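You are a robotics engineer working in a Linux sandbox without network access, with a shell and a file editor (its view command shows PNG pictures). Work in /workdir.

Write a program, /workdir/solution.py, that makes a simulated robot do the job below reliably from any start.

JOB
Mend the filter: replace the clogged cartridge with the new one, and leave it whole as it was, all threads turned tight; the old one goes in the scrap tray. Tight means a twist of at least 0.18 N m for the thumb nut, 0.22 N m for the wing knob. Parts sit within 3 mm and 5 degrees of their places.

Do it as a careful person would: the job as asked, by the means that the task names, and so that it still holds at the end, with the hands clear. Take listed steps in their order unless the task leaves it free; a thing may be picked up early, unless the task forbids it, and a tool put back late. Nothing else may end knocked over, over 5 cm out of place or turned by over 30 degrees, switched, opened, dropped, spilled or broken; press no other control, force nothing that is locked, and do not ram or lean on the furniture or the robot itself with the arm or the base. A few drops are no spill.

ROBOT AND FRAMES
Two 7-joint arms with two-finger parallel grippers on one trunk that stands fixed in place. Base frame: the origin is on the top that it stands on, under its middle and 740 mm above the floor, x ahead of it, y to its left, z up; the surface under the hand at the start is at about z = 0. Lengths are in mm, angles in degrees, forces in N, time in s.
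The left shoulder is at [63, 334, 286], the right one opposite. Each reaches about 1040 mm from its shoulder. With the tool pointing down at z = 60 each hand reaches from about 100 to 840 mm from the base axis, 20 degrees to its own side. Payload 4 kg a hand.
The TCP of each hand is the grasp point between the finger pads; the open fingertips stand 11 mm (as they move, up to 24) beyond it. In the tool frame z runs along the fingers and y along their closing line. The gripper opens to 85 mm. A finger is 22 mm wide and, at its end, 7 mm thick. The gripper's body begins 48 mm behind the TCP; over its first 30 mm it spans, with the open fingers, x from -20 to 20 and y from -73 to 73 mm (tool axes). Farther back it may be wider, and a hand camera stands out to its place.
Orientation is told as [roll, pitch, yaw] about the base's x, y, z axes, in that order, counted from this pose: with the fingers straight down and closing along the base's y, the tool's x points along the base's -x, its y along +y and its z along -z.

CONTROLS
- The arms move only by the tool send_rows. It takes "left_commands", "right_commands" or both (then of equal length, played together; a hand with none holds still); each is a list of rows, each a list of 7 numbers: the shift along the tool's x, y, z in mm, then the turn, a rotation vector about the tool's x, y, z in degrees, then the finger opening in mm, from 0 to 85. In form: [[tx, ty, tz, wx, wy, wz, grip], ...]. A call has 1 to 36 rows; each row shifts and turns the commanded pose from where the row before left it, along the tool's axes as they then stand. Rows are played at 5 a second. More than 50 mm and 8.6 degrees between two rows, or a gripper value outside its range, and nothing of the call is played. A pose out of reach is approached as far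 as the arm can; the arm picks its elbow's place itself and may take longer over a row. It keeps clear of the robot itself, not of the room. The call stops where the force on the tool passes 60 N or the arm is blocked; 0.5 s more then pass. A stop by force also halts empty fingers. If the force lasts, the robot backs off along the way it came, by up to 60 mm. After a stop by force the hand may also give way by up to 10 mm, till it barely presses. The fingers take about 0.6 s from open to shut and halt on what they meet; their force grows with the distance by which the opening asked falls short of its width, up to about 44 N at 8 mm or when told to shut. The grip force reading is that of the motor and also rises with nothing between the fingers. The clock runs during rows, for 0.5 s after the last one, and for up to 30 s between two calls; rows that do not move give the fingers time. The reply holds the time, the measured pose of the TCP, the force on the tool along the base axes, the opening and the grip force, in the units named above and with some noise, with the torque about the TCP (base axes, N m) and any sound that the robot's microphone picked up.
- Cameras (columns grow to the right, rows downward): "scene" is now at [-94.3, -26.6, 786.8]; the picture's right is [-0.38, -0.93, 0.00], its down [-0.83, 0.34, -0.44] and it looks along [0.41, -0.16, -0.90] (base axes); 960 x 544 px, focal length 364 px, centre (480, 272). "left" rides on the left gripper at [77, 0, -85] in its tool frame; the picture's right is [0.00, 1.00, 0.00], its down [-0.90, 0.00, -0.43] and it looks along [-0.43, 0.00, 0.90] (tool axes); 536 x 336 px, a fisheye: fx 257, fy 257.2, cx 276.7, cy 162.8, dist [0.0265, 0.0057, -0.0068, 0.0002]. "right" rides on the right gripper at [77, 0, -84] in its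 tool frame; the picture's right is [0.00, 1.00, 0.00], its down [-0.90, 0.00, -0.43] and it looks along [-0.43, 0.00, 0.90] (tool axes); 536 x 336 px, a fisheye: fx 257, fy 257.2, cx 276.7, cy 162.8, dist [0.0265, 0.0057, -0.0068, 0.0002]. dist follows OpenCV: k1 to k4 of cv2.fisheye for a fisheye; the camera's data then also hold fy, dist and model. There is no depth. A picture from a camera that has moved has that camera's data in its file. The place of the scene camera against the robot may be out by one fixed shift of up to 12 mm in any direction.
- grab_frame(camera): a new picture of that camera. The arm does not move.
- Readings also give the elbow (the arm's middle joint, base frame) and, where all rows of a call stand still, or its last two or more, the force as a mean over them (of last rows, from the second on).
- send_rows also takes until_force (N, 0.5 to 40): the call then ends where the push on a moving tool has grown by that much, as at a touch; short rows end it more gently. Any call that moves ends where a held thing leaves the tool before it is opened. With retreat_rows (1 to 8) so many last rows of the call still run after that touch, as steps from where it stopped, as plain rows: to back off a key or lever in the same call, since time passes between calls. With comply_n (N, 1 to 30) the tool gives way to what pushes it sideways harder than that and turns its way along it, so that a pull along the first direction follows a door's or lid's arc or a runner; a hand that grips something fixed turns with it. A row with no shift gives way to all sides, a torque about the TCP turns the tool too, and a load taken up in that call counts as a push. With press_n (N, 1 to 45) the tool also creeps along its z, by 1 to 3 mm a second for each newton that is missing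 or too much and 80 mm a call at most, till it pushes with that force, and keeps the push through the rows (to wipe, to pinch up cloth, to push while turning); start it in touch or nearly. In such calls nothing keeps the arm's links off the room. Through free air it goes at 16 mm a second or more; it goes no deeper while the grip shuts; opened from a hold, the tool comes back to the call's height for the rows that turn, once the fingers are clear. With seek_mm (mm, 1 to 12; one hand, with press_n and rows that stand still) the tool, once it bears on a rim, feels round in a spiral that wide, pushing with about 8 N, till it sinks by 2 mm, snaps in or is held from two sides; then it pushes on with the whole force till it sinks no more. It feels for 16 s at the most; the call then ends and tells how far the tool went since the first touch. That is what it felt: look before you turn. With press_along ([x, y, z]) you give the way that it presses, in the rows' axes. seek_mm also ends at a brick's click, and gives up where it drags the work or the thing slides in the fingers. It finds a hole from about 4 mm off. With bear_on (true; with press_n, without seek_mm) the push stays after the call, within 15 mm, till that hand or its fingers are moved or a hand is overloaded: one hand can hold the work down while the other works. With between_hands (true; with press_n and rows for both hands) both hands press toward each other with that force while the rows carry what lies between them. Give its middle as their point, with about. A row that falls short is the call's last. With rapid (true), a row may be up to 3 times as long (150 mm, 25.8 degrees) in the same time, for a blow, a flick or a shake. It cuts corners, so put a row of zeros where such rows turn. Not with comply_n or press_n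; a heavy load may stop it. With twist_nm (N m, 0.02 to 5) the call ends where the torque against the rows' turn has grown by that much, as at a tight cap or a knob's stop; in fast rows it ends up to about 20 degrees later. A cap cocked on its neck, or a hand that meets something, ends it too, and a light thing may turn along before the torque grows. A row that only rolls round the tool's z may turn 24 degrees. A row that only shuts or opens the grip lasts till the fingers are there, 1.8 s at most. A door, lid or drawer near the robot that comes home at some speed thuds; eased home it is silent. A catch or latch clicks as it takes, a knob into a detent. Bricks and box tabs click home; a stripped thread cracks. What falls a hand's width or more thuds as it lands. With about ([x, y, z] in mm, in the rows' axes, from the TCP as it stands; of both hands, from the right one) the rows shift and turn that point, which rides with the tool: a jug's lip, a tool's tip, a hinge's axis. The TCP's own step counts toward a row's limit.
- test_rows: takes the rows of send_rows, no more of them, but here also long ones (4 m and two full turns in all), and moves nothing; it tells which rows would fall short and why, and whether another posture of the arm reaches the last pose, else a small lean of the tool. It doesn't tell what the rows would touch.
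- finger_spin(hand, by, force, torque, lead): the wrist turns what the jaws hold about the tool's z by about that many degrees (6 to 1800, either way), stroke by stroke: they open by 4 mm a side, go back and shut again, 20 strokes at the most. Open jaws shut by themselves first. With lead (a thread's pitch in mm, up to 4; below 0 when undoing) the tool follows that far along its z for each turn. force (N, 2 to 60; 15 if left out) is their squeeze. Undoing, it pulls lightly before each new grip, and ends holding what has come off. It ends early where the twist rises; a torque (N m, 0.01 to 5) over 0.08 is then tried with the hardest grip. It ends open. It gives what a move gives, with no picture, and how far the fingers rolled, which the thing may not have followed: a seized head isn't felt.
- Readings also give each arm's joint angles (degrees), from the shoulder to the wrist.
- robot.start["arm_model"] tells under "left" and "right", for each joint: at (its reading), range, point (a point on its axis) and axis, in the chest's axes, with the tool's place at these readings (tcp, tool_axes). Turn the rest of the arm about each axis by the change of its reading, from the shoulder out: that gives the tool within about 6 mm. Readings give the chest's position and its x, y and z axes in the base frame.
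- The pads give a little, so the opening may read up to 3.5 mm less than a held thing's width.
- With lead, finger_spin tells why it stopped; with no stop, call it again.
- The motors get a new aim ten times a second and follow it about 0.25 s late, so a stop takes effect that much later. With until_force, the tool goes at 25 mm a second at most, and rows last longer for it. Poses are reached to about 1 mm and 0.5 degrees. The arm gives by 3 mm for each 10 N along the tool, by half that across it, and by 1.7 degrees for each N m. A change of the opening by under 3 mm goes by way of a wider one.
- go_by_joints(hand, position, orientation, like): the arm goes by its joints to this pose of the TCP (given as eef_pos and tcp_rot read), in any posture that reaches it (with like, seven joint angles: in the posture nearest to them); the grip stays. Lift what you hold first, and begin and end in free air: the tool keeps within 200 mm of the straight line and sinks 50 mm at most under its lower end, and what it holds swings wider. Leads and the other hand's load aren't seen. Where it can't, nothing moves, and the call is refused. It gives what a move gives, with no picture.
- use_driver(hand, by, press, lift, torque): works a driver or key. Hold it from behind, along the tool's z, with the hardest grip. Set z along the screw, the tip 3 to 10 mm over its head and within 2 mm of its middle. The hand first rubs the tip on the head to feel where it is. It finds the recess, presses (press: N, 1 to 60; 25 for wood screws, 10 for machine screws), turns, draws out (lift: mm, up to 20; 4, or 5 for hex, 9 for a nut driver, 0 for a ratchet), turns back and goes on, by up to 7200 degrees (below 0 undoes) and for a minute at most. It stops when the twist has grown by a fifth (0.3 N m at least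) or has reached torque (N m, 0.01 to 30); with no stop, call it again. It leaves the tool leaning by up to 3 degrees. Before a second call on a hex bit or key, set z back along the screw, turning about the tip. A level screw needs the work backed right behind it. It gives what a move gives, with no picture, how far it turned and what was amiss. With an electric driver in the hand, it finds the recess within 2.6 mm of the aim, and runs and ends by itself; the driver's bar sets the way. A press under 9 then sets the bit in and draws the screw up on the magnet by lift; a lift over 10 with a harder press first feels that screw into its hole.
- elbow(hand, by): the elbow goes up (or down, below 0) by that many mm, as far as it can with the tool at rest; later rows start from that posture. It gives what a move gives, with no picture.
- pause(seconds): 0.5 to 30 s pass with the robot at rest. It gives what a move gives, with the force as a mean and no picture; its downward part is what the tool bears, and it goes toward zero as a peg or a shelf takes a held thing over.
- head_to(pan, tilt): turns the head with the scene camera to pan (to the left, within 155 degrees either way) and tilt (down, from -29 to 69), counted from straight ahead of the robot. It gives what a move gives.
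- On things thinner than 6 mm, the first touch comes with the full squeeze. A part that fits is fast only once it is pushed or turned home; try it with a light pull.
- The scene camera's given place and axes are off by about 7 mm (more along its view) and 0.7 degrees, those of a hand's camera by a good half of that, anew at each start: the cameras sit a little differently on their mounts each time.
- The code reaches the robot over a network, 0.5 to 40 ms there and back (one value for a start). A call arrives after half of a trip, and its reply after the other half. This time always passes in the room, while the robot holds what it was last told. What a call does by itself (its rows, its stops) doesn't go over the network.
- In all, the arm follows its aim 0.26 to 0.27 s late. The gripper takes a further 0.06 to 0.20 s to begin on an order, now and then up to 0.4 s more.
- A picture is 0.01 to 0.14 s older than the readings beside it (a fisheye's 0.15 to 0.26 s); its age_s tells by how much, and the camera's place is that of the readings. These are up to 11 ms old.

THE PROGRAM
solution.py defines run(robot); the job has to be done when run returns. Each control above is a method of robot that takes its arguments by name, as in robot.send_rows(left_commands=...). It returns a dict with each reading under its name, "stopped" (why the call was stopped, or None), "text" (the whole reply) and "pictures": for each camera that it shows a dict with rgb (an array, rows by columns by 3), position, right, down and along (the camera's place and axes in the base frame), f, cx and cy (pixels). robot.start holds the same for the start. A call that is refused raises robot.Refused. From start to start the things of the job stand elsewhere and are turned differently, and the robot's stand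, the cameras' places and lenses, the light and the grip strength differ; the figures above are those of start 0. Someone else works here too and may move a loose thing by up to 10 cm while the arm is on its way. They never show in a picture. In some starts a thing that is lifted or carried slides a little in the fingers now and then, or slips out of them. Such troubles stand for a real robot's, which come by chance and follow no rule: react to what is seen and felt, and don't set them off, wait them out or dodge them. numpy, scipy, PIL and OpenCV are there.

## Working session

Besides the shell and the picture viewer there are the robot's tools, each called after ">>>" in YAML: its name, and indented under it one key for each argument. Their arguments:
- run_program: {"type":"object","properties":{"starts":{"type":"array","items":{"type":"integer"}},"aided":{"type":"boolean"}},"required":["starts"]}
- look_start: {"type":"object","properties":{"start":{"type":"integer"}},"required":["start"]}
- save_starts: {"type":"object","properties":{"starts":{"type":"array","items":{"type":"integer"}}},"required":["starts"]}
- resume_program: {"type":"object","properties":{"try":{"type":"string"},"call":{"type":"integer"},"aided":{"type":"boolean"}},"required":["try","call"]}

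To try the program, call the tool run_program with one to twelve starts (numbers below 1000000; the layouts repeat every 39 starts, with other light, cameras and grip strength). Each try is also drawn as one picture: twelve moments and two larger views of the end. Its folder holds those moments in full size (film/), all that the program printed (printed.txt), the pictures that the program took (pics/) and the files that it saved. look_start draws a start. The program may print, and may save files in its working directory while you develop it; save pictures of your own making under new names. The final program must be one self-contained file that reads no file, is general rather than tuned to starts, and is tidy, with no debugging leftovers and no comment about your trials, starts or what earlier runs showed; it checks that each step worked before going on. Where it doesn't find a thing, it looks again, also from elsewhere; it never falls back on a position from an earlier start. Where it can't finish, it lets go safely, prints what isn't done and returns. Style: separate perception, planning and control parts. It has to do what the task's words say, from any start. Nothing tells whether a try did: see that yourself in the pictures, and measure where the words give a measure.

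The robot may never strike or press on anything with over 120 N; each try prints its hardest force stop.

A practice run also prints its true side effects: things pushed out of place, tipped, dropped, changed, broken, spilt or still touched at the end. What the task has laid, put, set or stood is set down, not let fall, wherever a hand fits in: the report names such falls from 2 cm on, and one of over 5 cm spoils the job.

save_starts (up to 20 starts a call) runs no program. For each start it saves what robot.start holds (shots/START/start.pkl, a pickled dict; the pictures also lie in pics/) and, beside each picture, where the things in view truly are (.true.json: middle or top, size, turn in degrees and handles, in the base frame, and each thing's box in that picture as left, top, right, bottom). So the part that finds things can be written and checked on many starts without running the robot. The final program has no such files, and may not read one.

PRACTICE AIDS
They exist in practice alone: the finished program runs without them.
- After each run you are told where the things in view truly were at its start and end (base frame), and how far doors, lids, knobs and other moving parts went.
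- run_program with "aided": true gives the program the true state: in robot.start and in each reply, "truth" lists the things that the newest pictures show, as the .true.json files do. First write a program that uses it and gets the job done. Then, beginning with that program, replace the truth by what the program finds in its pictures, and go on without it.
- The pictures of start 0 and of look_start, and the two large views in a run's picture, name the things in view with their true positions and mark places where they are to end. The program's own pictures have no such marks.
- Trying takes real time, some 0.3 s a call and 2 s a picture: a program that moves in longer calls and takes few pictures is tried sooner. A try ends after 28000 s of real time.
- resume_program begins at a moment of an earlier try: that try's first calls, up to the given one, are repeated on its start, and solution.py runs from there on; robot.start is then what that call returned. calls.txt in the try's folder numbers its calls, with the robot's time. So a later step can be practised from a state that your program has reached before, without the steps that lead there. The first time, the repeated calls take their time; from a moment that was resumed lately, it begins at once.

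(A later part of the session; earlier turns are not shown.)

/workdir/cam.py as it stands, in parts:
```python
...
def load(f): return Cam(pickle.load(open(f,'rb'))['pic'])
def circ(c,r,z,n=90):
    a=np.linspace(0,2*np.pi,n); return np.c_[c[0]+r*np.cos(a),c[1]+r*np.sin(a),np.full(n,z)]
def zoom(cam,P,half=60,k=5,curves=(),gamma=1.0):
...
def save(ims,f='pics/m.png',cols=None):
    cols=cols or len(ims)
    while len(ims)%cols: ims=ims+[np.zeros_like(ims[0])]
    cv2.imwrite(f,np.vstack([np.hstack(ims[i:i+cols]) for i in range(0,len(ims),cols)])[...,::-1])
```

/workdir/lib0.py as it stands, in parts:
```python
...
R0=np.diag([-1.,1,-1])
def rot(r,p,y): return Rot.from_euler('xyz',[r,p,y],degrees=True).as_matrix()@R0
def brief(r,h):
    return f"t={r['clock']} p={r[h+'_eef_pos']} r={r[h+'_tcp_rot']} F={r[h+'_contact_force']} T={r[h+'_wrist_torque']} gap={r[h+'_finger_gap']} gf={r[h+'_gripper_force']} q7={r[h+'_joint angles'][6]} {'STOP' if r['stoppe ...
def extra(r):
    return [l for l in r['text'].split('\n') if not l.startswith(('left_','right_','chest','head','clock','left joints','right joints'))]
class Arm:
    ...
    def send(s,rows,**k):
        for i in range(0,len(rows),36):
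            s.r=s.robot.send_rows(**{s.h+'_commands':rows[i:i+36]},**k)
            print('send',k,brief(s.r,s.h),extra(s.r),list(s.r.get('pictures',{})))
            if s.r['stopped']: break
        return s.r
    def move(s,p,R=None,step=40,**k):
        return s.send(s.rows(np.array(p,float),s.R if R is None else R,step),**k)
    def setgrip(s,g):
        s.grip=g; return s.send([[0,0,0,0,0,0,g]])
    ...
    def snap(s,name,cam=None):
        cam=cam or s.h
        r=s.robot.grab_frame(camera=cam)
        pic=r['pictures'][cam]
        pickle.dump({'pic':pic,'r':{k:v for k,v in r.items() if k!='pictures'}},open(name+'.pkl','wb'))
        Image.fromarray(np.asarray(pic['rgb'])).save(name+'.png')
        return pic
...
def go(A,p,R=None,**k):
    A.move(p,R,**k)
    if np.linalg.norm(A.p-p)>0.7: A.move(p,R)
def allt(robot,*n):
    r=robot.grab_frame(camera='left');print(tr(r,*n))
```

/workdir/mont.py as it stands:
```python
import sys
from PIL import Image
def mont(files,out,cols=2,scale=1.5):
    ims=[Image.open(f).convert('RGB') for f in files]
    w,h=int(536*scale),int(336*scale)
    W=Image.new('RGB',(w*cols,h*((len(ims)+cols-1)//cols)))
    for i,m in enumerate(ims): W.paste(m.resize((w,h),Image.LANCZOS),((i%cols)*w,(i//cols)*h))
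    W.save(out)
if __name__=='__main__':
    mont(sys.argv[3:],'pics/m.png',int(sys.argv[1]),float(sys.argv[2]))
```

>>> resume_program:
  try: "runs/008_start0"
  call: 177
  aided: true

```text
start 0: the program ran to its end; ended at 751 s after 21 calls; force stops 0; side effects: none; picture: runs/009_start0/film.png
truly, at the start (base frame, mm): new cartridge middle [389.0, -147.0, 20.0], turned -105.0 degrees; filter bowl middle [215.0, 0.0, 72.0], turned -90.0 degrees; thumb nut middle [215.0, 0.0, 84.0], turned -90.0 degrees; wing knob middle [215.0, 0.0, 128.0], turned -90.0 degrees; clogged cartridge middle [215.0, 0.0, 55.0], turned -90.0 degrees; scrap tray top [270.0, -320.0, 4.0], turned -90.0 degrees; leaflet middle [579.0, -115.0, 133.0], turned -89.0 degrees; scrap tray middle [270.0, -320.0, 20.0], turned -90.0 degrees
truly, at the end (base frame, mm): new cartridge middle [389.0, -147.0, 20.0], turned -105.0 degrees; filter bowl middle [200.0, 159.0, 44.0], turned -90.0 degrees; thumb nut middle [215.0, 0.0, 92.0], turned -41.0 degrees; wing knob middle [329.0, 120.0, 12.0], turned -1.0 degrees; clogged cartridge middle [215.0, 0.0, 55.0], turned -90.0 degrees; scrap tray top [270.0, -320.0, 4.0], turned -90.0 degrees; scrap tray middle [270.0, -320.0, 20.0], turned -90.0 degrees; leaflet middle [579.0, -115.0, 133.0], turned -89.0 degrees
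 [] []
send {'twist_nm': 0.6} t=258.2 p=[214.9, 0.1, 104.2] r=[-0.2, 0.0, -70.0] F=[-5.0, 0.2, -0.3] T=[0.05, -0.08, -0.03] gap=25.8 gf=43.7 q7=137.2  [] []
finger_spin {'hand': 'left', 'by': -720, 'force': 30, 'lead': -1.0} t=317.0 p=[216.0, -0.3, 107.9] r=[-0.1, -0.1, 109.9] F=[-0.4, -0.4, 0.4] T=[-0.01, 0.02, 0.01] gap=38.5 gf=0.0 q7=-7.4  ['fingers rolled: -720.0', 'strokes: 5']
[('thumb nut', [215.0, 0.0, 87.0], -70.0, 0)]
finger_spin {'hand': 'left', 'by': -720, 'force': 30, 'lead': -1.0} t=377.1 p=[215.1, 0.4, 110.3] r=[-0.6, 0.4, -70.5] F=[-0.7, 0.2, 0.4] T=[0.02, 0.0, -0.02] gap=38.5 gf=0.0 q7=-152.3  ['fingers rolled: -720.0', 'strokes: 5']
[('thumb nut', [215.0, 0.0, 90.0], -71.0, 0)]
finger_spin {'hand': 'left', 'by': -720, 'force': 30, 'lead': -1.0} t=446.8 p=[215.1, 0.5, 113.5] r=[-0.9, -0.4, -70.6] F=[-0.2, 0.7, 0.5] T=[-0.05, 0.02, 0.04] gap=38.5 gf=0.0 q7=-151.8  ['fingers rolled: -720.0', 'strokes: 5']
[('thumb nut', [215.0, 0.0, 92.0], -72.0, 0)]
finger_spin {'hand': 'left', 'by': -720, 'force': 30, 'lead': -1.0} t=513.4 p=[215.4, 0.1, 115.0] r=[0.6, -0.7, 173.7] F=[-0.6, -0.4, -0.2] T=[0.0, 0.0, 0.02] gap=38.4 gf=0.1 q7=-52.2 STOP ['fingers rolled: -404.0', 'strokes: 6', 'stopped: it turns too hard, or the strokes slip, at about 0.74 N m']
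[('thumb nut', [215.0, 0.0, 92.0], -44.0, 0)]
finger_spin {'hand': 'left', 'by': -720, 'force': 30, 'lead': -1.0} t=580.8 p=[216.9, -1.1, 117.9] r=[-0.5, 0.5, -37.4] F=[0.9, -0.1, 0.8] T=[-0.05, 0.0, -0.01] gap=38.8 gf=0.0 q7=-175.7  ['fingers rolled: -691.0', 'strokes: 6']
[('thumb nut', [215.0, 0.0, 92.0], -41.0, 0)]
finger_spin {'hand': 'left', 'by': -720, 'force': 30, 'lead': -1.0} t=623.4 p=[215.0, -0.1, 117.9] r=[-0.3, -1.0, -140.4] F=[0.4, 0.0, -0.3] T=[0.03, -0.01, 0.0] gap=38.7 gf=0.0 q7=-93.0 STOP ['fingers rolled: -117.0', 'strokes: 5', 'stopped: it turns too hard, or the strokes slip, at about 0.73 N m']
[('thumb nut', [215.0, 0.0, 92.0], -45.0, 0)]
finger_spin {'hand': 'left', 'by': -720, 'force': 30, 'lead': -1.0} t=689.2 p=[215.6, -0.1, 120.1] r=[-0.7, 0.3, -41.8] F=[-0.3, 0.0, 0.8] T=[0.03, 0.02, 0.01] gap=38.7 gf=0.1 q7=-175.4  ['fingers rolled: -641.0', 'strokes: 6']
[('thumb nut', [215.0, 0.0, 92.0], -41.0, 0)]
finger_spin {'hand': 'left', 'by': -720, 'force': 30, 'lead': -1.0} t=751.1 p=[215.1, 0.2, 121.2] r=[-0.7, 0.0, -43.2] F=[0.6, -0.9, 0.4] T=[-0.01, -0.01, -0.01] gap=38.7 gf=0.0 q7=-175.7  ['fingers rolled: -541.0', 'strokes: 5']
[('thumb nut', [215.0, 0.0, 92.0], -41.0, 0)]
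```

```bash
cd /workdir; tail -22 runs/009_start0/calls.txt | head -12; cat > exp.py <<'E'
def run(robot):
    A=Arm(robot,'left'); A.grip=50
    go(A,[215,0,111],rot(0,0,-70),step=10)
    A.snap('a0')
    A.setgrip(0)
    for i in range(10):
        A.send([[0,0,-1,0,0,0,0]]*3+[[0,0,0,0,0,0,0]]*3)
        if abs(A.r['left_contact_force'][2])<2.5:
            A.send([[0,0,-1,0,0,0,0]]*5+[[0,0,0,0,0,0,0]]*3)
            allt(robot,'thumb nut')
            if abs(A.r['left_contact_force'][2])<2.5: break
        A.send([[0,0,1,0,0,0,0]]*2)
        A.send([[0,0,0,0,0,-5,0]]*4+[[0,0,0,0,0,0,0]]*3)
        allt(robot,'thumb nut')
    A.snap('a1')
E
cat lib0.py exp.py > solution.py
```

```text
177 251.8 s send_rows
178 253.8 s send_rows
179 254.5 s send_rows
180 255.7 s send_rows
181 258.2 s send_rows
182 317.0 s finger_spin
183 317.0 s grab_frame
184 377.1 s finger_spin
185 377.1 s grab_frame
186 446.8 s finger_spin
187 446.8 s grab_frame
188 513.4 s finger_spin
```

>>> resume_program:
  try: "runs/009_start0"
  call: 187
  aided: true

```text
start 0: the program ran to its end; ended at 454 s after 7 calls; force stops 0; side effects: filter nut is still touched; picture: runs/010_start0/film.png
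truly, at the start (base frame, mm): new cartridge middle [389.0, -147.0, 20.0], turned -105.0 degrees; filter bowl middle [215.0, 0.0, 72.0], turned -90.0 degrees; thumb nut middle [215.0, 0.0, 84.0], turned -90.0 degrees; wing knob middle [215.0, 0.0, 128.0], turned -90.0 degrees; clogged cartridge middle [215.0, 0.0, 55.0], turned -90.0 degrees; scrap tray top [270.0, -320.0, 4.0], turned -90.0 degrees; leaflet middle [579.0, -115.0, 133.0], turned -89.0 degrees; scrap tray middle [270.0, -320.0, 20.0], turned -90.0 degrees
truly, at the end (base frame, mm): new cartridge middle [389.0, -147.0, 20.0], turned -105.0 degrees; filter bowl middle [200.0, 159.0, 44.0], turned -90.0 degrees; thumb nut middle [215.0, 1.0, 99.0], turned -71.0 degrees; wing knob middle [329.0, 120.0, 12.0], turned -1.0 degrees; clogged cartridge middle [215.0, 0.0, 55.0], turned -90.0 degrees; scrap tray top [270.0, -320.0, 4.0], turned -90.0 degrees; scrap tray middle [270.0, -320.0, 20.0], turned -90.0 degrees; leaflet middle [579.0, -115.0, 133.0], turned -89.0 degrees
send {} t=448.6 p=[215.0, 0.2, 111.0] r=[0.0, -0.1, -70.0] F=[-0.1, -0.9, -0.4] T=[-0.02, 0.01, 0.02] gap=50.8 gf=0.0 q7=-152.6  [] []
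send {} t=450.5 p=[215.0, 0.2, 111.0] r=[0.0, -0.1, -70.0] F=[0.0, 1.3, 0.0] T=[0.0, 0.0, -0.02] gap=25.6 gf=43.3 q7=-152.6  [] []
send {} t=452.2 p=[214.9, 0.3, 113.2] r=[0.0, -0.1, -70.0] F=[0.4, 0.2, -1.3] T=[0.0, -0.03, -0.02] gap=25.6 gf=43.5 q7=-152.9  [] []
send {} t=454.4 p=[215.0, 0.5, 117.9] r=[0.0, -0.1, -70.0] F=[-0.1, 0.3, -0.5] T=[-0.03, -0.01, -0.02] gap=25.6 gf=43.1 q7=-153.4  [] []
[('thumb nut', [215.0, 1.0, 99.0], -71.0, 0)]
```

```bash
cd /workdir; tail -1 runs/010_start0/calls.txt; cat > exp.py <<'E'
def run(robot):
    A=Arm(robot,'left'); A.grip=0
    for i in range(3):
        A.send([[0,0,-3,0,0,0,0]]*5+[[0,0,0,0,0,0,0]]*3)
    allt(robot,'thumb nut'); A.snap('a0')
    A.move([215,0,200],rot(0,0,-70))
    R=rot(0,0,0)
    A.move([340,20,200],R)
    go(A,[340,20,40],R)
    A.move([340,20,20],R,until_force=3,step=3)
    allt(robot,'thumb nut')
    A.setgrip(50)
    A.move([340,20,70],R); A.snap('a1')
    A.move([340,20,200],R)
    A.grip=85
    go(A,[215,0,170],R); A.snap('a2')
    go(A,[215,0,86],R,step=10)
    A.snap('a3')
    A.setgrip(0)
    A.send([[0,0,-2,0,0,0,0]]*5+[[0,0,0,0,0,0,0]]*3)
    allt(robot,'clogged cartridge')
    A.send([[0,0,-6,0,0,0,0]]*20+[[0,0,0,0,0,0,0]]*3)
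    A.snap('a4')
    A.move([270,-320,220],R)
    go(A,[270,-320,70],R)
    A.move([270,-320,40],R,until_force=3,step=3)
    allt(robot,'clogged cartridge')
    A.setgrip(85)
    A.move([270,-320,220],R)
    go(A,[215,0,170],R); A.snap('a5')
    A.move([215,60,190],rot(0,0,-90))
    A.move([215,60,150],rot(-30,0,0)@R0.T@rot(0,0,-90)); A.snap('a6')
    A.move([215,60,190],rot(0,0,-90))
    go(A,[215,0,190],rot(0,0,-90))
E
cat lib0.py exp.py > solution.py
```

```text
194 454.4 s grab_frame
```

>>> resume_program:
  try: "runs/010_start0"
  call: 194
  aided: true

```text
start 0: the program ran to its end; ended at 501 s after 45 calls; force stops 0; side effects: none; picture: runs/011_start0/film.png
truly, at the start (base frame, mm): new cartridge middle [389.0, -147.0, 20.0], turned -105.0 degrees; filter bowl middle [215.0, 0.0, 72.0], turned -90.0 degrees; thumb nut middle [215.0, 0.0, 84.0], turned -90.0 degrees; wing knob middle [215.0, 0.0, 128.0], turned -90.0 degrees; clogged cartridge middle [215.0, 0.0, 55.0], turned -90.0 degrees; scrap tray top [270.0, -320.0, 4.0], turned -90.0 degrees; leaflet middle [579.0, -115.0, 133.0], turned -89.0 degrees; scrap tray middle [270.0, -320.0, 20.0], turned -90.0 degrees
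truly, at the end (base frame, mm): new cartridge middle [389.0, -147.0, 20.0], turned -105.0 degrees; filter bowl middle [200.0, 159.0, 44.0], turned -90.0 degrees; thumb nut middle [340.0, 19.0, 10.0], turned -1.0 degrees; wing knob middle [329.0, 120.0, 12.0], turned -1.0 degrees; clogged cartridge middle [215.0, 0.0, 55.0], turned -90.0 degrees; scrap tray top [270.0, -320.0, 4.0], turned -90.0 degrees; leaflet middle [579.0, -115.0, 133.0], turned -89.0 degrees; scrap tray middle [270.0, -320.0, 20.0], turned -90.0 degrees
d (1 is at the shoulder); short by 5.0 mm and 0.0 degrees)'] []
[('clogged cartridge', [215.0, 0.0, 55.0], -90.0, 0)]
send {} t=494.7 p=[271.8, -53.3, 259.7] r=[-1.0, -0.5, -2.2] F=[0.0, -0.4, -0.4] T=[-0.02, 0.01, 0.01] gap=85.0 gf=0.0 q7=-175.2  [] []
send {} t=495.5 p=[272.5, -55.0, 258.7] r=[-0.9, -0.5, -2.2] F=[-0.5, -0.5, -0.4] T=[-0.01, -0.01, 0.01] gap=85.0 gf=0.1 q7=-175.5  ['left hand out of reach, approached as far as the arm can: row 1 (row 1: joint 6, 7 at its end (1 is at the shoulder); short by 37.0 mm and 1.0 degrees)'] []
send {} t=496.2 p=[270.4, -54.2, 257.1] r=[-1.0, -0.6, -2.2] F=[0.0, -0.1, 0.0] T=[0.01, 0.0, -0.03] gap=85.0 gf=0.1 q7=-175.3  ["left hand out of reach, approached as far as the arm can: row 1 (row 1: the arm would meet the robot's body; short by 40.0 mm and 1.0 degrees)"] []
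send {} t=496.9 p=[269.8, -52.7, 255.9] r=[-1.0, -0.5, -2.2] F=[-0.3, 0.3, 0.4] T=[0.02, -0.01, 0.01] gap=85.0 gf=0.0 q7=-175.1  ["left hand out of reach, approached as far as the arm can: row 1 (row 1: the arm would meet the robot's body; short by 38.0 mm and 1.0 degrees)"] []
send {} t=497.9 p=[269.8, -52.7, 256.0] r=[-1.0, -0.5, -2.2] F=[-0.1, 0.8, -0.5] T=[-0.02, 0.01, 0.01] gap=85.0 gf=0.1 q7=-175.1  ["left hand out of reach, approached as far as the arm can: row 1 (row 1: the arm would meet the robot's body; short by 12.0 mm and 8.0 degrees)"] []
send {} t=498.6 p=[269.8, -52.7, 256.0] r=[-1.0, -0.5, -2.2] F=[0.1, 0.0, 0.2] T=[-0.03, -0.02, 0.0] gap=85.0 gf=0.0 q7=-175.1  ["left hand out of reach, approached as far as the arm can: row 1 (row 1: the arm would meet the robot's body; short by 14.0 mm and 8.0 degrees)"] []
send {} t=499.6 p=[269.8, -52.7, 255.9] r=[-1.0, -0.5, -2.2] F=[-1.0, 0.5, 0.8] T=[-0.03, -0.01, -0.03] gap=85.0 gf=0.0 q7=-175.1  ["left hand out of reach, approached as far as the arm can: row 1 (row 1: the arm would meet the robot's body; short by 13.0 mm and 8.0 degrees)"] []
send {} t=500.3 p=[269.8, -52.7, 256.0] r=[-1.0, -0.5, -2.2] F=[-0.5, -0.2, -0.7] T=[0.03, -0.03, 0.0] gap=85.0 gf=0.1 q7=-175.1  ["left hand out of reach, approached as far as the arm can: row 1 (row 1: the arm would meet the robot's body; short by 9.0 mm and 8.0 degrees)"] []
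send {} t=501.1 p=[269.8, -52.7, 256.0] r=[-1.0, -0.5, -2.2] F=[-0.4, -0.1, -0.5] T=[0.01, 0.01, -0.04] gap=85.0 gf=0.1 q7=-175.1  ["left hand out of reach, approached as far as the arm can: row 1 (row 1: the arm would meet the robot's body; short by 9.0 mm and 8.0 degrees)"] []
```

```bash
cd /workdir; d=$(ls -d runs/* | tail -1); head -22 $d/printed.txt | cut -c1-140; tail -1 $d/calls.txt; python3 mont.py 3 1.0 $d/a[012456].png
```

```text
send {} t=456.6 p=[214.8, 0.7, 133.3] r=[0.0, -0.1, -70.0] F=[-0.8, -0.4, -0.4] T=[-0.02, 0.01, 0.02] gap=25.6 gf=43.3 q7=-154.9  [] []
send {} t=458.7 p=[214.4, 0.1, 148.7] r=[0.0, -0.1, -70.0] F=[0.2, -0.1, 0.3] T=[0.04, 0.0, -0.01] gap=25.6 gf=43.1 q7=-156.7  [] []
send {} t=460.9 p=[215.1, -0.2, 164.5] r=[0.0, -0.1, -70.0] F=[0.2, -0.4, -1.0] T=[-0.03, -0.02, 0.01] gap=25.6 gf=43.3 q7=-158.1  [] []
[('thumb nut', [215.0, 0.0, 145.0], -71.0, 0)]
send {} t=461.8 p=[215.9, 1.6, 201.3] r=[-0.1, 0.2, -70.0] F=[0.4, 0.2, -0.4] T=[0.0, 0.0, 0.02] gap=25.6 gf=43.4 q7=-161.1  [] []
send {} t=464.2 p=[338.7, 18.5, 199.0] r=[0.2, -0.2, 0.3] F=[0.5, -0.6, -1.5] T=[0.03, 0.03, 0.01] gap=25.6 gf=43.8 q7=-175.6  [] []
send {} t=465.5 p=[339.9, 19.7, 37.6] r=[-0.1, 0.1, 0.1] F=[-0.3, 0.2, -1.4] T=[0.02, 0.02, 0.0] gap=25.6 gf=43.5 q7=-163.7  [] []
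send {} t=466.3 p=[340.1, 20.5, 40.8] r=[-0.2, 0.1, -0.4] F=[-0.9, 0.4, -1.5] T=[-0.05, 0.02, 0.04] gap=25.6 gf=43.3 q7=-163.2  [] []
send {'until_force': 3} t=468.1 p=[340.2, 19.0, 28.6] r=[0.0, 0.1, 0.2] F=[-0.1, -0.4, 0.3] T=[0.04, 0.01, 0.03] gap=25.6 gf=42.9 q7=-163.5 
[('thumb nut', [340.0, 19.0, 10.0], -1.0, 0)]
send {} t=469.1 p=[340.2, 19.0, 28.5] r=[0.0, 0.1, 0.2] F=[-0.1, 0.2, 0.0] T=[0.02, 0.02, 0.01] gap=50.7 gf=0.1 q7=-163.5  [] []
send {} t=470.1 p=[339.7, 18.8, 71.9] r=[-0.1, 0.1, 0.2] F=[0.1, -1.2, -0.2] T=[0.0, 0.0, 0.0] gap=50.7 gf=0.0 q7=-166.2  [] []
send {} t=471.6 p=[339.1, 22.8, 197.1] r=[0.1, -0.3, -0.3] F=[-0.1, 0.1, 0.7] T=[0.0, -0.02, 0.0] gap=50.7 gf=0.1 q7=-172.9  [] []
send {} t=472.6 p=[281.6, 12.9, 187.2] r=[0.3, -0.4, -0.2] F=[-0.4, 0.2, -0.6] T=[-0.01, -0.02, -0.01] gap=85.5 gf=0.0 q7=-173.8  ["left han
send {} t=473.3 p=[281.5, 12.9, 187.2] r=[0.3, -0.2, -0.3] F=[0.7, 0.5, 0.2] T=[0.02, -0.01, 0.02] gap=85.5 gf=0.1 q7=-173.8  ["left hand ou
send {} t=475.8 p=[269.0, 10.1, 168.9] r=[0.3, -0.3, -0.3] F=[0.1, -0.6, -0.7] T=[0.0, 0.01, 0.01] gap=85.5 gf=0.1 q7=-160.0  ["left hand ou
send {} t=476.5 p=[269.1, 10.1, 169.0] r=[0.3, -0.2, -0.3] F=[-0.1, 0.0, 0.6] T=[0.03, -0.01, 0.02] gap=85.5 gf=0.0 q7=-160.0  ["left hand o
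send {} t=478.3 p=[269.1, 10.1, 169.0] r=[0.3, -0.3, -0.3] F=[-0.3, -0.3, -0.3] T=[-0.03, 0.0, 0.01] gap=0.1 gf=35.5 q7=-160.0  [] []
send {} t=480.4 p=[269.5, 9.9, 177.7] r=[0.3, -0.3, -0.3] F=[0.1, 0.4, -0.4] T=[-0.03, 0.01, -0.02] gap=0.1 gf=35.5 q7=-160.2  [] []
[('clogged cartridge', [215.0, 0.0, 55.0], -90.0, 0)]
send {} t=485.6 p=[269.5, 10.0, 297.9] r=[0.2, -0.1, -0.2] F=[-0.5, -1.1, 0.7] T=[0.01, -0.03, -0.01] gap=0.1 gf=35.3 q7=-172.2  [] []
send {} t=486.7 p=[271.3, -33.3, 284.4] r=[-0.2, -0.2, -0.3] F=[-0.4, 0.1, -0.2] T=[0.0, 0.03, 0.0] gap=0.1 gf=35.7 q7=-175.5  ['left hand o
239 501.1 s send_rows
```

View /workdir/pics/m.png

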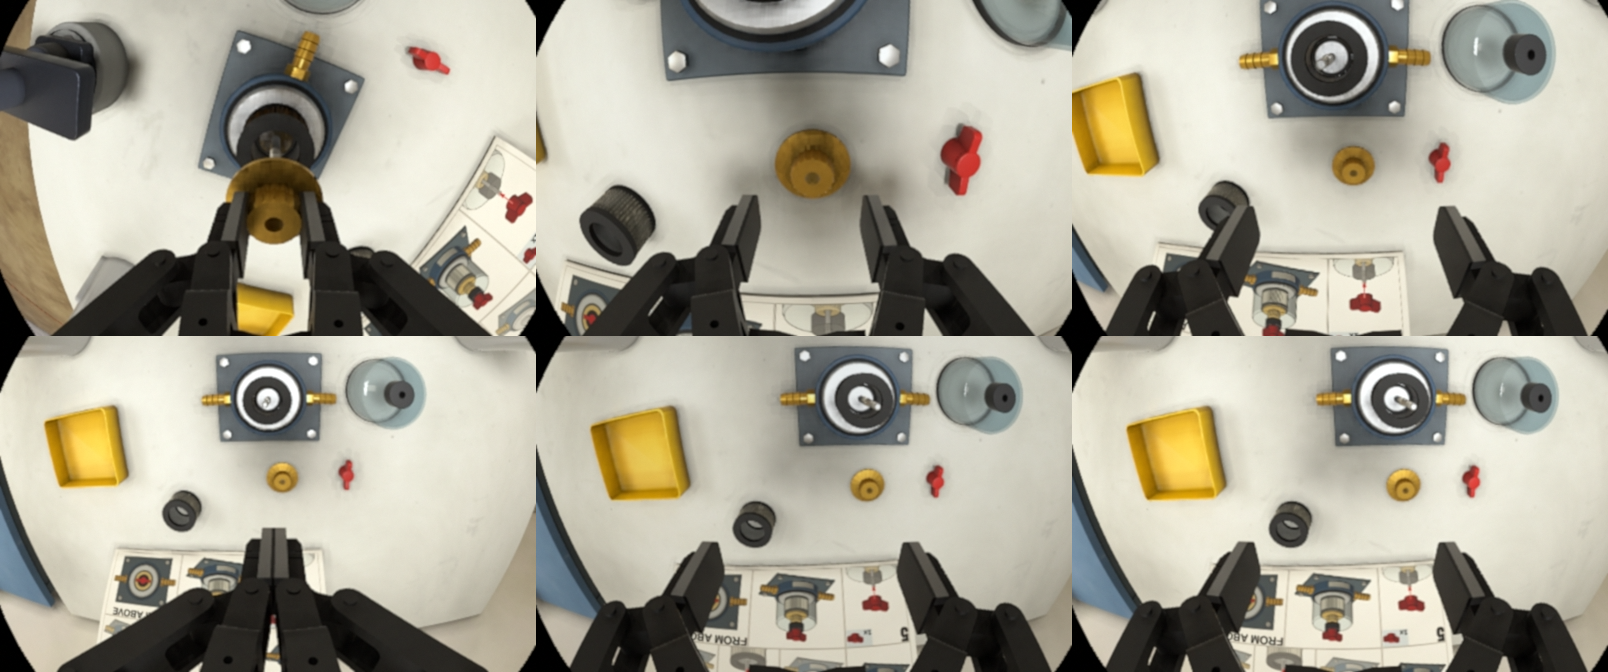

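```bash
cd /workdir; sed -n 195,212p runs/011_start0/calls.txt | tr '\n' ';'; python3 - <<'E'
s=open('lib0.py').read()
s=s.replace("print('send',k,brief(s.r,s.h),extra(s.r),list(s.r.get('pictures',{})))","print(brief(s.r,s.h),str(extra(s.r) or '')[:150])")
s=s.replace("""return f"t={r['clock']} p={r[h+'_eef_pos']} r={r[h+'_tcp_rot']} F={r[h+'_contact_force']} T={r[h+'_wrist_torque']}""","""c=lambda v:' '.join(map(str,v))
    return f"t={r['clock']} p={c(r[h+'_eef_pos'])} r={c(r[h+'_tcp_rot'])} F={c(r[h+'_contact_force'])} T={c(r[h+'_wrist_torque'])}""")
open('lib0.py','w').write(s)
E
cat > exp.py <<'E'
def run(robot):
    A=Arm(robot,'left'); A.grip=85
    A.send([[0,0,0,0,0,18,85]]*13)
    R=rot(0,0,90)
    A.move([340,20,200],R)
    go(A,[215,0,170],R)
    go(A,[215,0,86],R,step=10)
    A.setgrip(0)
    A.send([[0,0,-2,0,0,0,0]]*5+[[0,0,0,0,0,0,0]]*3)
    allt(robot,'clogged cartridge')
    A.send([[0,0,-6,0,0,0,0]]*20+[[0,0,0,0,0,0,0]]*3)
    A.snap('a0')
    A.move([270,-320,220],R)
    go(A,[270,-320,70],R)
    A.move([270,-320,40],R,until_force=3,step=3)
    allt(robot,'clogged cartridge')
    A.setgrip(85)
    A.move([270,-320,150],R); A.snap('a1')
    A.move([270,-320,220],R)
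    go(A,[215,0,170],R); A.snap('a2')
    A.move([215,-60,190],R)
    A.move([215,-60,150],rot(30,0,0)@R0.T@R); A.snap('a3')
    A.move([215,-60,190],R)
    A.move([389,-147,190],R)
    go(A,[389,-147,51],R)
    A.setgrip(0)
    A.move([389,-147,220],R); A.snap('a4')
    go(A,[215,0,220],R)
    go(A,[215,0,110],R,step=10)
    A.move([215,0,80],R,until_force=4,step=3)
    allt(robot,'new cartridge')
    A.setgrip(85)
    A.move([215,0,170],R); A.snap('a5')
    A.move([340,19,170],R)
    A.grip=50
    go(A,[340,19,28.6],R)
    A.setgrip(0)
    A.move([340,19,170],R)
    go(A,[215,0,170],R)
    go(A,[215,0,155],R)
E
cat lib0.py exp.py > solution.py
```

```text
195 456.6 s send_rows;196 458.7 s send_rows;197 460.9 s send_rows;198 460.9 s grab_frame;199 460.9 s grab_frame;200 461.8 s send_rows;201 464.2 s send_rows;202 465.5 s send_rows;203 466.3 s send_rows;204 468.1 s send_rows;205 468.2 s grab_frame;206 469.1 s send_rows;207 470.1 s send_rows;208 470.1 s grab_frame;209 471.6 s send_rows;210 472.6 s send_rows;211 473.3 s send_rows;212 473.3 s grab_frame;
```

>>> resume_program:
  try: "runs/011_start0"
  call: 209
  aided: true

```text
start 0: the program ran to its end; ended at 536 s after 50 calls; force stops 2, the hardest at 87 N; side effects: filter nut is still touched; picture: runs/012_start0/film.png
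truly, at the start (base frame, mm): new cartridge middle [389.0, -147.0, 20.0], turned -105.0 degrees; filter bowl middle [215.0, 0.0, 72.0], turned -90.0 degrees; thumb nut middle [215.0, 0.0, 84.0], turned -90.0 degrees; wing knob middle [215.0, 0.0, 128.0], turned -90.0 degrees; clogged cartridge middle [215.0, 0.0, 55.0], turned -90.0 degrees; scrap tray top [270.0, -320.0, 4.0], turned -90.0 degrees; leaflet middle [579.0, -115.0, 133.0], turned -89.0 degrees; scrap tray middle [270.0, -320.0, 20.0], turned -90.0 degrees
truly, at the end (base frame, mm): new cartridge middle [386.0, -147.0, 20.0], turned -105.0 degrees; filter bowl middle [200.0, 159.0, 44.0], turned -90.0 degrees; thumb nut middle [214.0, 0.0, 135.0], turned -4.0 degrees; wing knob middle [329.0, 120.0, 12.0], turned -1.0 degrees; clogged cartridge middle [244.0, -181.0, 20.0], turned -91.0 degrees; scrap tray top [270.0, -320.0, 4.0], turned -90.0 degrees; scrap tray middle [270.0, -320.0, 20.0], turned -90.0 degrees; leaflet middle [579.0, -115.0, 133.0], turned -89.0 degrees
ft the tool; the commanded pose is now the measured one']
t=519.6 p=216.9 0.8 222.2 r=-0.2 0.1 89.9 F=-0.3 -0.8 0.2 T=-0.01 0.01 0.0 gap=0.0 gf=35.2 q7=-5.1  
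t=520.4 p=214.1 -0.8 219.3 r=0.4 -0.1 90.3 F=-0.4 0.4 0.4 T=0.01 -0.02 0.01 gap=0.0 gf=34.9 q7=-5.8  
t=522.8 p=213.3 0.7 154.8 r=-0.9 0.0 90.0 F=-0.5 1.7 2.7 T=-0.01 0.0 0.02 gap=0.0 gf=34.7 q7=-12.7 STOP ['stops so far: 1, the hardest at 87 N', 'stopped in row 10 (left hand): the force on the tool passed its limit at 87 N (the readings are from after t
t=523.8 p=213.1 0.6 155.4 r=-1.3 0.1 90.0 F=0.0 -1.5 0.2 T=0.09 -0.03 -0.04 gap=0.0 gf=35.3 q7=-12.6 STOP ['stops so far: 2, the hardest at 87 N', 'stopped in row 2 (left hand): the force on the tool passed its limit at 85 N (the readings are from after th
t=524.8 p=212.9 0.5 155.0 r=-1.4 0.2 90.0 F=-0.6 1.2 2.8 T=0.0 0.0 0.01 gap=0.0 gf=34.4 q7=-12.7 STOP ['stops so far: 2, the hardest at 87 N', "stopped in row 2 (left hand): the force on the tool changed by as much as was asked; the commanded pose now 
[('new cartridge', [386.0, -147.0, 20.0], -105.0, 0)]
t=526.2 p=212.4 2.0 154.9 r=-1.3 0.3 89.9 F=0.6 -0.5 0.1 T=-0.01 0.03 0.0 gap=85.2 gf=0.1 q7=-12.5  ['stops so far: 2, the hardest at 87 N']
t=526.9 p=216.2 -1.3 168.9 r=-0.4 0.0 89.9 F=0.4 0.4 0.4 T=0.03 0.04 0.01 gap=85.2 gf=0.0 q7=-9.7  ['stops so far: 2, the hardest at 87 N']
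t=528.6 p=341.8 20.5 170.4 r=0.4 -0.1 90.2 F=-0.2 0.1 -0.4 T=0.01 -0.01 0.05 gap=85.2 gf=0.2 q7=7.3  ['stops so far: 2, the hardest at 87 N']
t=530.1 p=340.1 17.8 25.1 r=-0.3 0.0 90.2 F=0.4 -0.4 0.3 T=-0.05 0.03 -0.02 gap=50.3 gf=0.1 q7=-7.0  ['stops so far: 2, the hardest at 87 N']
t=530.9 p=340.5 18.9 30.5 r=0.1 -0.1 89.6 F=0.3 0.2 -0.3 T=-0.03 -0.05 0.03 gap=50.3 gf=0.0 q7=-5.4  ['stops so far: 2, the hardest at 87 N']
t=532.0 p=340.7 18.8 30.0 r=0.1 -0.1 89.7 F=1.1 0.1 1.5 T=-0.01 -0.03 0.02 gap=25.6 gf=43.6 q7=-5.4  ['stops so far: 2, the hardest at 87 N']
t=533.5 p=339.1 19.8 171.3 r=-0.1 0.2 90.1 F=-0.7 0.7 -1.0 T=0.0 -0.02 -0.03 gap=25.6 gf=43.6 q7=7.4  ['stops so far: 2, the hardest at 87 N']
t=534.8 p=215.2 -0.4 169.9 r=0.1 -0.1 90.1 F=-0.6 -0.3 -2.0 T=-0.04 0.01 -0.02 gap=25.6 gf=44.0 q7=-9.1  ['stops so far: 2, the hardest at 87 N']
t=535.6 p=215.8 0.5 155.5 r=0.1 0.0 89.6 F=-0.4 0.1 0.0 T=0.01 0.0 0.01 gap=25.6 gf=44.0 q7=-9.8  ['stops so far: 2, the hardest at 87 N']
t=536.3 p=214.4 -0.1 155.1 r=0.2 0.0 90.2 F=0.2 -0.9 -0.6 T=0.01 -0.02 0.0 gap=25.6 gf=43.4 q7=-10.5  ['stops so far: 2, the hardest at 87 N']
```

```bash
cd /workdir; d=$(ls -d runs/* | tail -1); head -16 $d/printed.txt | cut -c1-140; tail -1 $d/calls.txt; python3 mont.py 3 1.0 $d/a[012345].png
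```

```text
t=475.4 p=339.8 21.5 197.1 r=-0.4 0.1 125.8 F=-0.9 0.1 0.2 T=-0.03 -0.02 0.02 gap=85.2 gf=0.2 q7=-23.7  
t=476.9 p=340.7 20.5 199.2 r=0.0 -0.1 89.8 F=0.7 -0.3 0.2 T=0.02 0.01 0.01 gap=85.2 gf=0.0 q7=6.3  
t=478.3 p=211.7 3.7 170.3 r=-0.2 -0.2 90.0 F=0.5 0.4 0.1 T=-0.02 -0.05 0.01 gap=85.2 gf=0.0 q7=-12.7  
t=479.0 p=216.6 -1.7 171.2 r=0.1 0.3 90.0 F=0.1 -0.2 -0.6 T=-0.02 0.0 0.0 gap=85.2 gf=0.1 q7=-11.8  
t=481.4 p=214.2 -2.2 85.7 r=0.2 0.1 90.0 F=0.3 -0.2 0.6 T=0.01 -0.03 0.0 gap=85.2 gf=0.2 q7=-21.7  
t=482.2 p=216.7 -0.2 87.2 r=0.0 -0.1 90.1 F=1.2 1.2 0.4 T=0.0 0.07 0.02 gap=85.2 gf=0.1 q7=-21.3  
t=483.9 p=215.7 -0.5 87.2 r=0.0 -0.3 90.1 F=0.3 0.7 0.1 T=-0.01 0.03 -0.02 gap=56.5 gf=43.8 q7=-21.4  
t=486.0 p=216.0 -0.7 95.6 r=0.0 -0.3 90.1 F=0.5 1.0 -0.4 T=0.02 -0.01 0.01 gap=56.5 gf=43.8 q7=-20.2  
[('clogged cartridge', [216.0, 0.0, 64.0], -90.0, 0)]
t=491.2 p=216.7 -0.0 214.9 r=0.0 -0.3 90.1 F=0.9 0.2 -0.3 T=-0.03 -0.03 0.02 gap=56.5 gf=43.9 q7=-8.2  
t=494.0 p=267.1 -302.1 221.5 r=0.5 0.2 90.1 F=0.3 -0.6 0.3 T=-0.03 -0.04 -0.01 gap=0.0 gf=35.3 q7=5.3 STOP ['heard: thud', 'stopped in row 9
t=495.4 p=269.4 -320.2 71.7 r=0.0 -0.4 90.0 F=-0.2 -0.1 -0.2 T=0.03 -0.02 0.0 gap=0.0 gf=35.5 q7=1.2  
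t=496.1 p=270.8 -319.3 70.5 r=0.1 0.1 90.0 F=0.6 -0.2 0.3 T=-0.02 0.01 -0.01 gap=0.0 gf=35.1 q7=0.9  
t=498.9 p=269.9 -319.8 37.2 r=0.1 0.0 90.0 F=0.3 0.5 0.7 T=0.02 0.01 0.02 gap=0.0 gf=35.1 q7=0.3  
[('clogged cartridge', [244.0, -181.0, 20.0], -91.0, 0)]
t=500.2 p=269.4 -320.5 37.9 r=-0.3 0.3 90.1 F=-0.6 -0.7 0.0 T=-0.04 0.01 0.0 gap=85.1 gf=0.1 q7=-0.3  
259 536.3 s send_rows
```

View /workdir/pics/m.png

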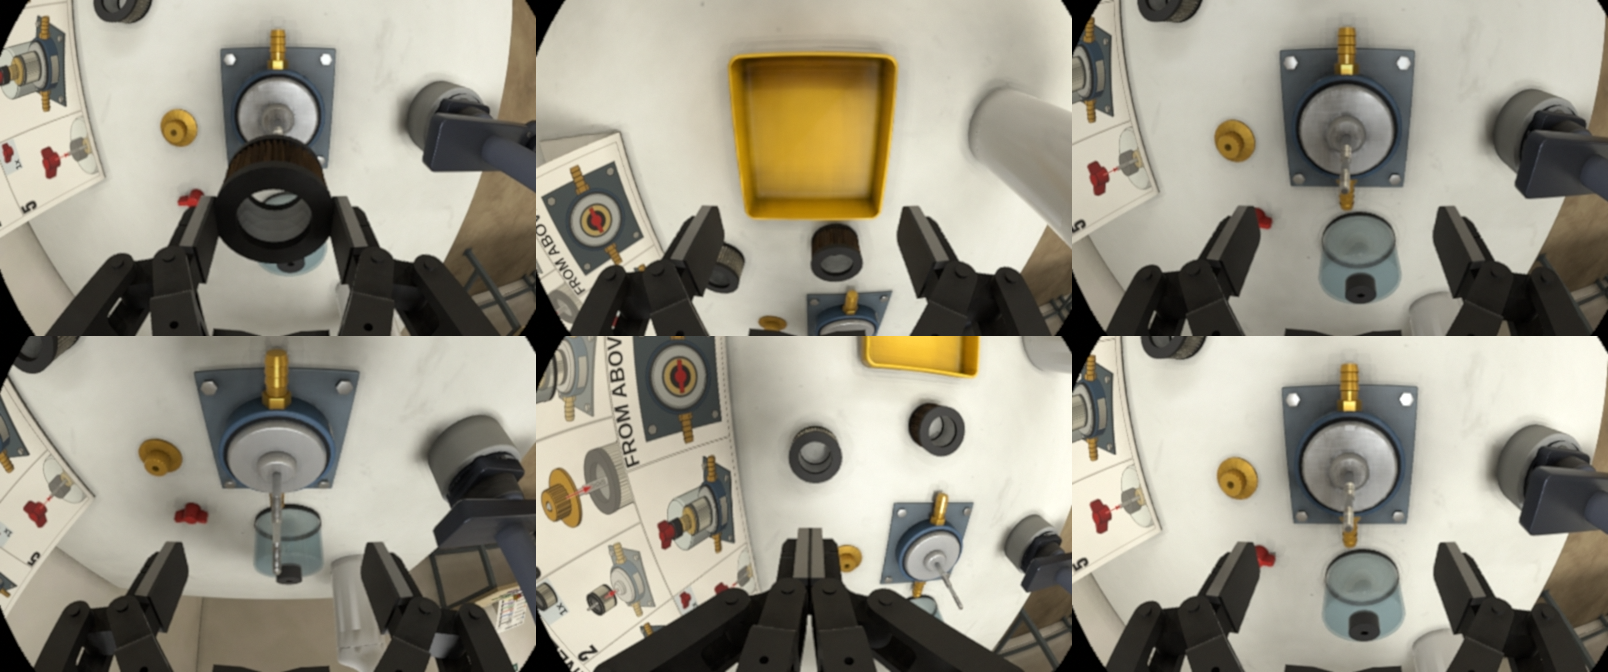

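```bash
cd /workdir; d=runs/012_start0; sed -n '11p;23,30p' $d/printed.txt | cut -c1-300; sed -n '210,245p' $d/calls.txt | tr '\n' ';'; python3 -c "
from cam import *
c=(215,0)
cs=[circ(c,11,43,40),circ(c,3,130,30),circ(c,38,35),circ(c,11,35,40)]
a=load('$d/a0.pkl');b=load('$d/a3.pkl');d=load('$d/a2.pkl')
save([zoom(a,[216.7,0,195],80,3,[],.5),zoom(b,[215,0,60],80,3,cs,1.3),zoom(d,[215,0,60],80,3,cs,1.3)])
"
```

```text
t=494.0 p=267.1 -302.1 221.5 r=0.5 0.2 90.1 F=0.3 -0.6 0.3 T=-0.03 -0.04 -0.01 gap=0.0 gf=35.3 q7=5.3 STOP ['heard: thud', 'stopped in row 9 (left hand): the held thing left the tool; the commanded pose is now the measured one']
t=510.3 p=214.1 -60.7 189.5 r=-0.2 0.1 89.9 F=0.5 -0.5 -0.1 T=-0.04 0.02 0.02 gap=85.1 gf=0.2 q7=-12.7  
t=511.8 p=388.6 -145.0 190.7 r=0.3 0.0 89.9 F=-0.2 1.0 1.2 T=0.02 -0.03 0.01 gap=85.1 gf=0.0 q7=8.4  
t=513.3 p=390.8 -148.1 48.8 r=0.0 0.0 89.9 F=-0.2 -0.6 -0.3 T=0.01 -0.02 -0.02 gap=85.1 gf=0.0 q7=2.9  
t=514.1 p=388.6 -146.3 51.2 r=0.0 0.0 90.4 F=-0.1 1.0 0.4 T=-0.04 -0.04 0.03 gap=85.1 gf=0.1 q7=2.3  
t=515.7 p=388.9 -146.5 52.0 r=-0.1 0.1 90.4 F=-0.3 -0.5 0.9 T=0.04 0.01 0.03 gap=54.4 gf=43.0 q7=2.2  
t=517.6 p=388.9 -150.4 222.1 r=-0.1 0.1 89.8 F=-0.3 0.1 0.5 T=0.01 0.01 0.02 gap=0.0 gf=34.6 q7=10.2 STOP ['stopped in row 5 (left hand): the held thing left the tool; the commanded pose is now the measured one']
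t=519.6 p=216.9 0.8 222.2 r=-0.2 0.1 89.9 F=-0.3 -0.8 0.2 T=-0.01 0.01 0.0 gap=0.0 gf=35.2 q7=-5.1  
t=520.4 p=214.1 -0.8 219.3 r=0.4 -0.1 90.3 F=-0.4 0.4 0.4 T=0.01 -0.02 0.01 gap=0.0 gf=34.9 q7=-5.8  
210 475.4 s send_rows;211 476.9 s send_rows;212 478.3 s send_rows;213 479.0 s send_rows;214 481.4 s send_rows;215 482.2 s send_rows;216 483.9 s send_rows;217 486.0 s send_rows;218 486.0 s grab_frame;219 491.2 s send_rows;220 491.2 s grab_frame;221 494.0 s send_rows;222 495.4 s send_rows;223 496.1 s send_rows;224 498.9 s send_rows;225 498.9 s grab_frame;226 500.2 s send_rows;227 501.4 s send_rows;228 501.4 s grab_frame;229 502.7 s send_rows;230 505.5 s send_rows;231 506.2 s send_rows;232 506.2 s grab_frame;233 507.4 s send_rows;234 508.7 s send_rows;235 508.7 s grab_frame;236 510.3 s send_rows;237 511.8 s send_rows;238 513.3 s send_rows;239 514.1 s send_rows;240 515.7 s send_rows;241 517.6 s send_rows;242 517.6 s grab_frame;243 519.6 s send_rows;244 520.4 s send_rows;245 522.8 s send_rows;
```

View /workdir/pics/m.png

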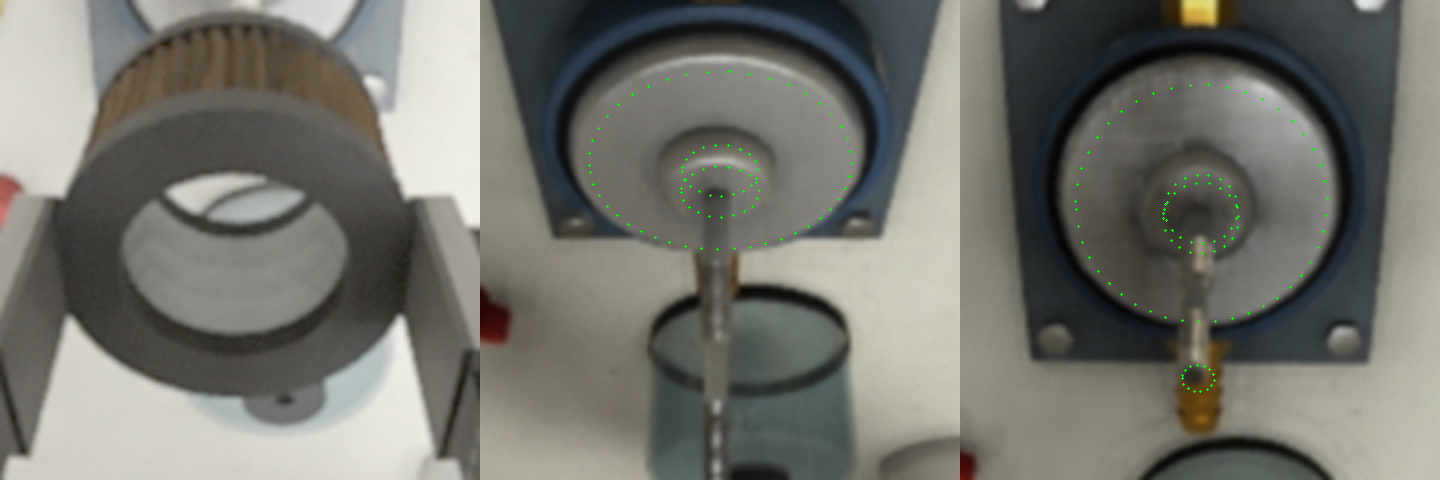

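```bash
cd /workdir; cat >> lib0.py <<'E'
def lean(yaw,t): return rot(0,0,yaw)@Rot.from_euler('y',t,degrees=True).as_matrix()
E
cat > exp.py <<'E'
def run(robot):
    A=Arm(robot,'left'); A.grip=85
    print(lean(0,35).round(2))
    R=lean(120,35)
    A.move([215,0,170],R)
    go(A,[215,0,170],R); A.snap('a0')
    go(A,[215,0,62],R,step=8,until_force=8)
    A.setgrip(0)
    A.send([[0,0,0,0,0,0,0]]*3)
    A.move(A.p+[0,0,20],R,step=4)
    allt(robot,'clogged cartridge')
    A.move([215,0,200],R,step=15)
    A.snap('a1')
    A.move([270,-320,200],R)
    go(A,[270,-320,45],R)
    A.move([270,-320,20],R,until_force=3,step=3)
    allt(robot,'clogged cartridge')
    A.setgrip(85)
    A.move([270,-320,150],R); A.snap('a2')
    A.move([389,-147,150],R); A.snap('a3')
    go(A,[389,-147,27],R)
    A.setgrip(0)
    if A.move([389,-147,200],R)['stopped']: return
    A.snap('a4')
    go(A,[215,0,200],R)
    go(A,[215,0,85],R,step=10,until_force=6)
    A.move([215,0,55],R,until_force=4,step=3)
    allt(robot,'new cartridge')
    A.setgrip(85)
    A.move([215,0,170],R); A.snap('a5')
    R=rot(0,0,90)
    A.move([340,19,170],R)
    A.grip=50
    go(A,[340,19,40],R)
    go(A,[340,19,28.6],R)
    A.setgrip(0)
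    A.move([340,19,170],R)
    go(A,[215,0,170],R)
    go(A,[215,0,162],R)
    allt(robot)
E
cat lib0.py exp.py > solution.py
```

```text
(no output)
```

>>> resume_program:
  try: "runs/012_start0"
  call: 213
  aided: true

```text
start 0: the program ran to its end; ended at 529 s after 47 calls; force stops 0; side effects: filter nut is still touched; picture: runs/013_start0/film.png
truly, at the start (base frame, mm): new cartridge middle [389.0, -147.0, 20.0], turned -105.0 degrees; filter bowl middle [215.0, 0.0, 72.0], turned -90.0 degrees; thumb nut middle [215.0, 0.0, 84.0], turned -90.0 degrees; wing knob middle [215.0, 0.0, 128.0], turned -90.0 degrees; clogged cartridge middle [215.0, 0.0, 55.0], turned -90.0 degrees; scrap tray top [270.0, -320.0, 4.0], turned -90.0 degrees; leaflet middle [579.0, -115.0, 133.0], turned -89.0 degrees; scrap tray middle [270.0, -320.0, 20.0], turned -90.0 degrees
truly, at the end (base frame, mm): new cartridge middle [216.0, -8.0, 95.0], turned -105.0 degrees; filter bowl middle [200.0, 159.0, 44.0], turned -90.0 degrees; thumb nut middle [215.0, 0.0, 142.0], turned -5.0 degrees; wing knob middle [329.0, 120.0, 12.0], turned -1.0 degrees; clogged cartridge middle [215.0, 0.0, 55.0], turned -90.0 degrees; scrap tray top [276.0, -316.0, 4.0], turned -90.0 degrees; scrap tray middle [276.0, -316.0, 20.0], turned -90.0 degrees; leaflet middle [579.0, -115.0, 133.0], turned -89.0 degrees
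 p=213.8 0.9 200.4 r=-0.1 35.0 120.0 F=-0.1 -0.9 0.3 T=-0.01 0.0 -0.02 gap=54.5 gf=43.7 q7=-96.0  
t=512.7 p=213.0 1.0 172.2 r=0.1 34.9 120.0 F=-1.1 -0.6 -0.2 T=0.02 0.04 0.01 gap=54.5 gf=43.8 q7=-109.0  ['left hand out of reach, approached as far as the arm can: row 4 (row 4: joint 4 at its end (1 is at the shoulder); short by 9.0 mm and 0.0 degrees)'
t=513.5 p=213.8 -0.4 168.6 r=0.4 34.5 120.2 F=-0.4 0.4 0.4 T=0.03 -0.01 -0.01 gap=54.5 gf=43.9 q7=-108.8  ['left hand out of reach, approached as far as the arm can: row 1 (row 1: joint 4 at its end (1 is at the shoulder); short by 25.0 mm and 0.0 degrees)
t=514.6 p=213.5 -1.9 162.5 r=0.0 34.2 119.9 F=-0.2 -0.5 -0.2 T=0.01 0.01 0.0 gap=54.5 gf=43.4 q7=-109.7  ['left hand out of reach, approached as far as the arm can: row 3 (row 3: joint 4 at its end (1 is at the shoulder); short by 5.0 mm and 0.0 degrees)'
t=515.7 p=213.1 -2.9 157.9 r=0.3 33.9 120.2 F=0.3 0.3 -0.4 T=-0.03 0.0 -0.02 gap=54.5 gf=43.5 q7=-110.2  
[('new cartridge', [213.0, -3.0, 151.0], -105.0, 1)]
t=517.0 p=213.1 -2.9 157.9 r=0.3 33.9 120.2 F=0.3 0.2 0.7 T=-0.02 -0.02 -0.01 gap=85.2 gf=0.0 q7=-110.2  
t=517.9 p=215.7 -1.0 169.9 r=-0.4 34.7 119.8 F=0.0 0.3 0.1 T=-0.03 0.03 -0.02 gap=85.2 gf=0.1 q7=-108.3  
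t=520.5 p=339.2 20.1 168.0 r=0.4 0.6 89.6 F=0.1 0.3 0.6 T=-0.01 0.02 -0.05 gap=85.2 gf=0.0 q7=-12.0  
t=521.9 p=343.5 20.2 41.2 r=-0.5 0.0 90.5 F=0.3 0.0 0.1 T=-0.01 0.0 0.02 gap=50.2 gf=0.1 q7=-20.9  
t=522.6 p=339.2 18.6 39.5 r=-0.1 -0.2 90.0 F=0.1 -0.1 0.8 T=-0.03 0.0 0.03 gap=50.2 gf=0.1 q7=-20.8  
t=523.3 p=340.2 19.3 29.2 r=0.1 0.1 90.0 F=-0.1 -0.1 0.2 T=0.0 0.01 0.0 gap=50.2 gf=0.0 q7=-21.0  
t=524.9 p=339.9 19.3 28.8 r=0.1 0.0 90.0 F=-1.1 1.3 -1.0 T=0.02 0.03 -0.03 gap=25.5 gf=44.3 q7=-21.0  
t=526.2 p=340.0 18.2 170.9 r=0.1 0.0 90.0 F=-0.2 -1.6 -1.0 T=0.0 0.03 0.05 gap=25.5 gf=44.0 q7=-12.2  
t=527.6 p=215.6 -0.6 167.7 r=0.0 0.0 90.0 F=0.7 0.5 -0.5 T=-0.02 0.04 -0.03 gap=25.5 gf=43.6 q7=-31.4  
t=528.3 p=215.7 0.8 170.7 r=0.1 0.1 90.0 F=1.3 1.1 -1.5 T=-0.01 -0.01 0.0 gap=25.5 gf=43.4 q7=-31.1  
t=529.0 p=214.6 -0.2 161.8 r=-0.3 0.1 90.0 F=-0.5 -0.5 -0.2 T=0.01 0.01 0.01 gap=25.5 gf=43.8 q7=-32.1  
[('new cartridge', [216.0, -8.0, 95.0], -105.0, 0), ('filter bowl', [200.0, 159.0, 44.0], -90.0, 0), ('thumb nut', [215.0, 0.0, 142.0], -5.0, 0), ('wing knob', [329.0, 120.0, 12.0], -1.0, 0), ('clogged cartridge', [215.0, 0.0, 55.0], -90.0, 0), ('scrap tray', [276.0, -316.0, 20.0], -90.0, 0), ('leaflet', [579.0, -115.0, 133.0], -89.0, 0)]
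```

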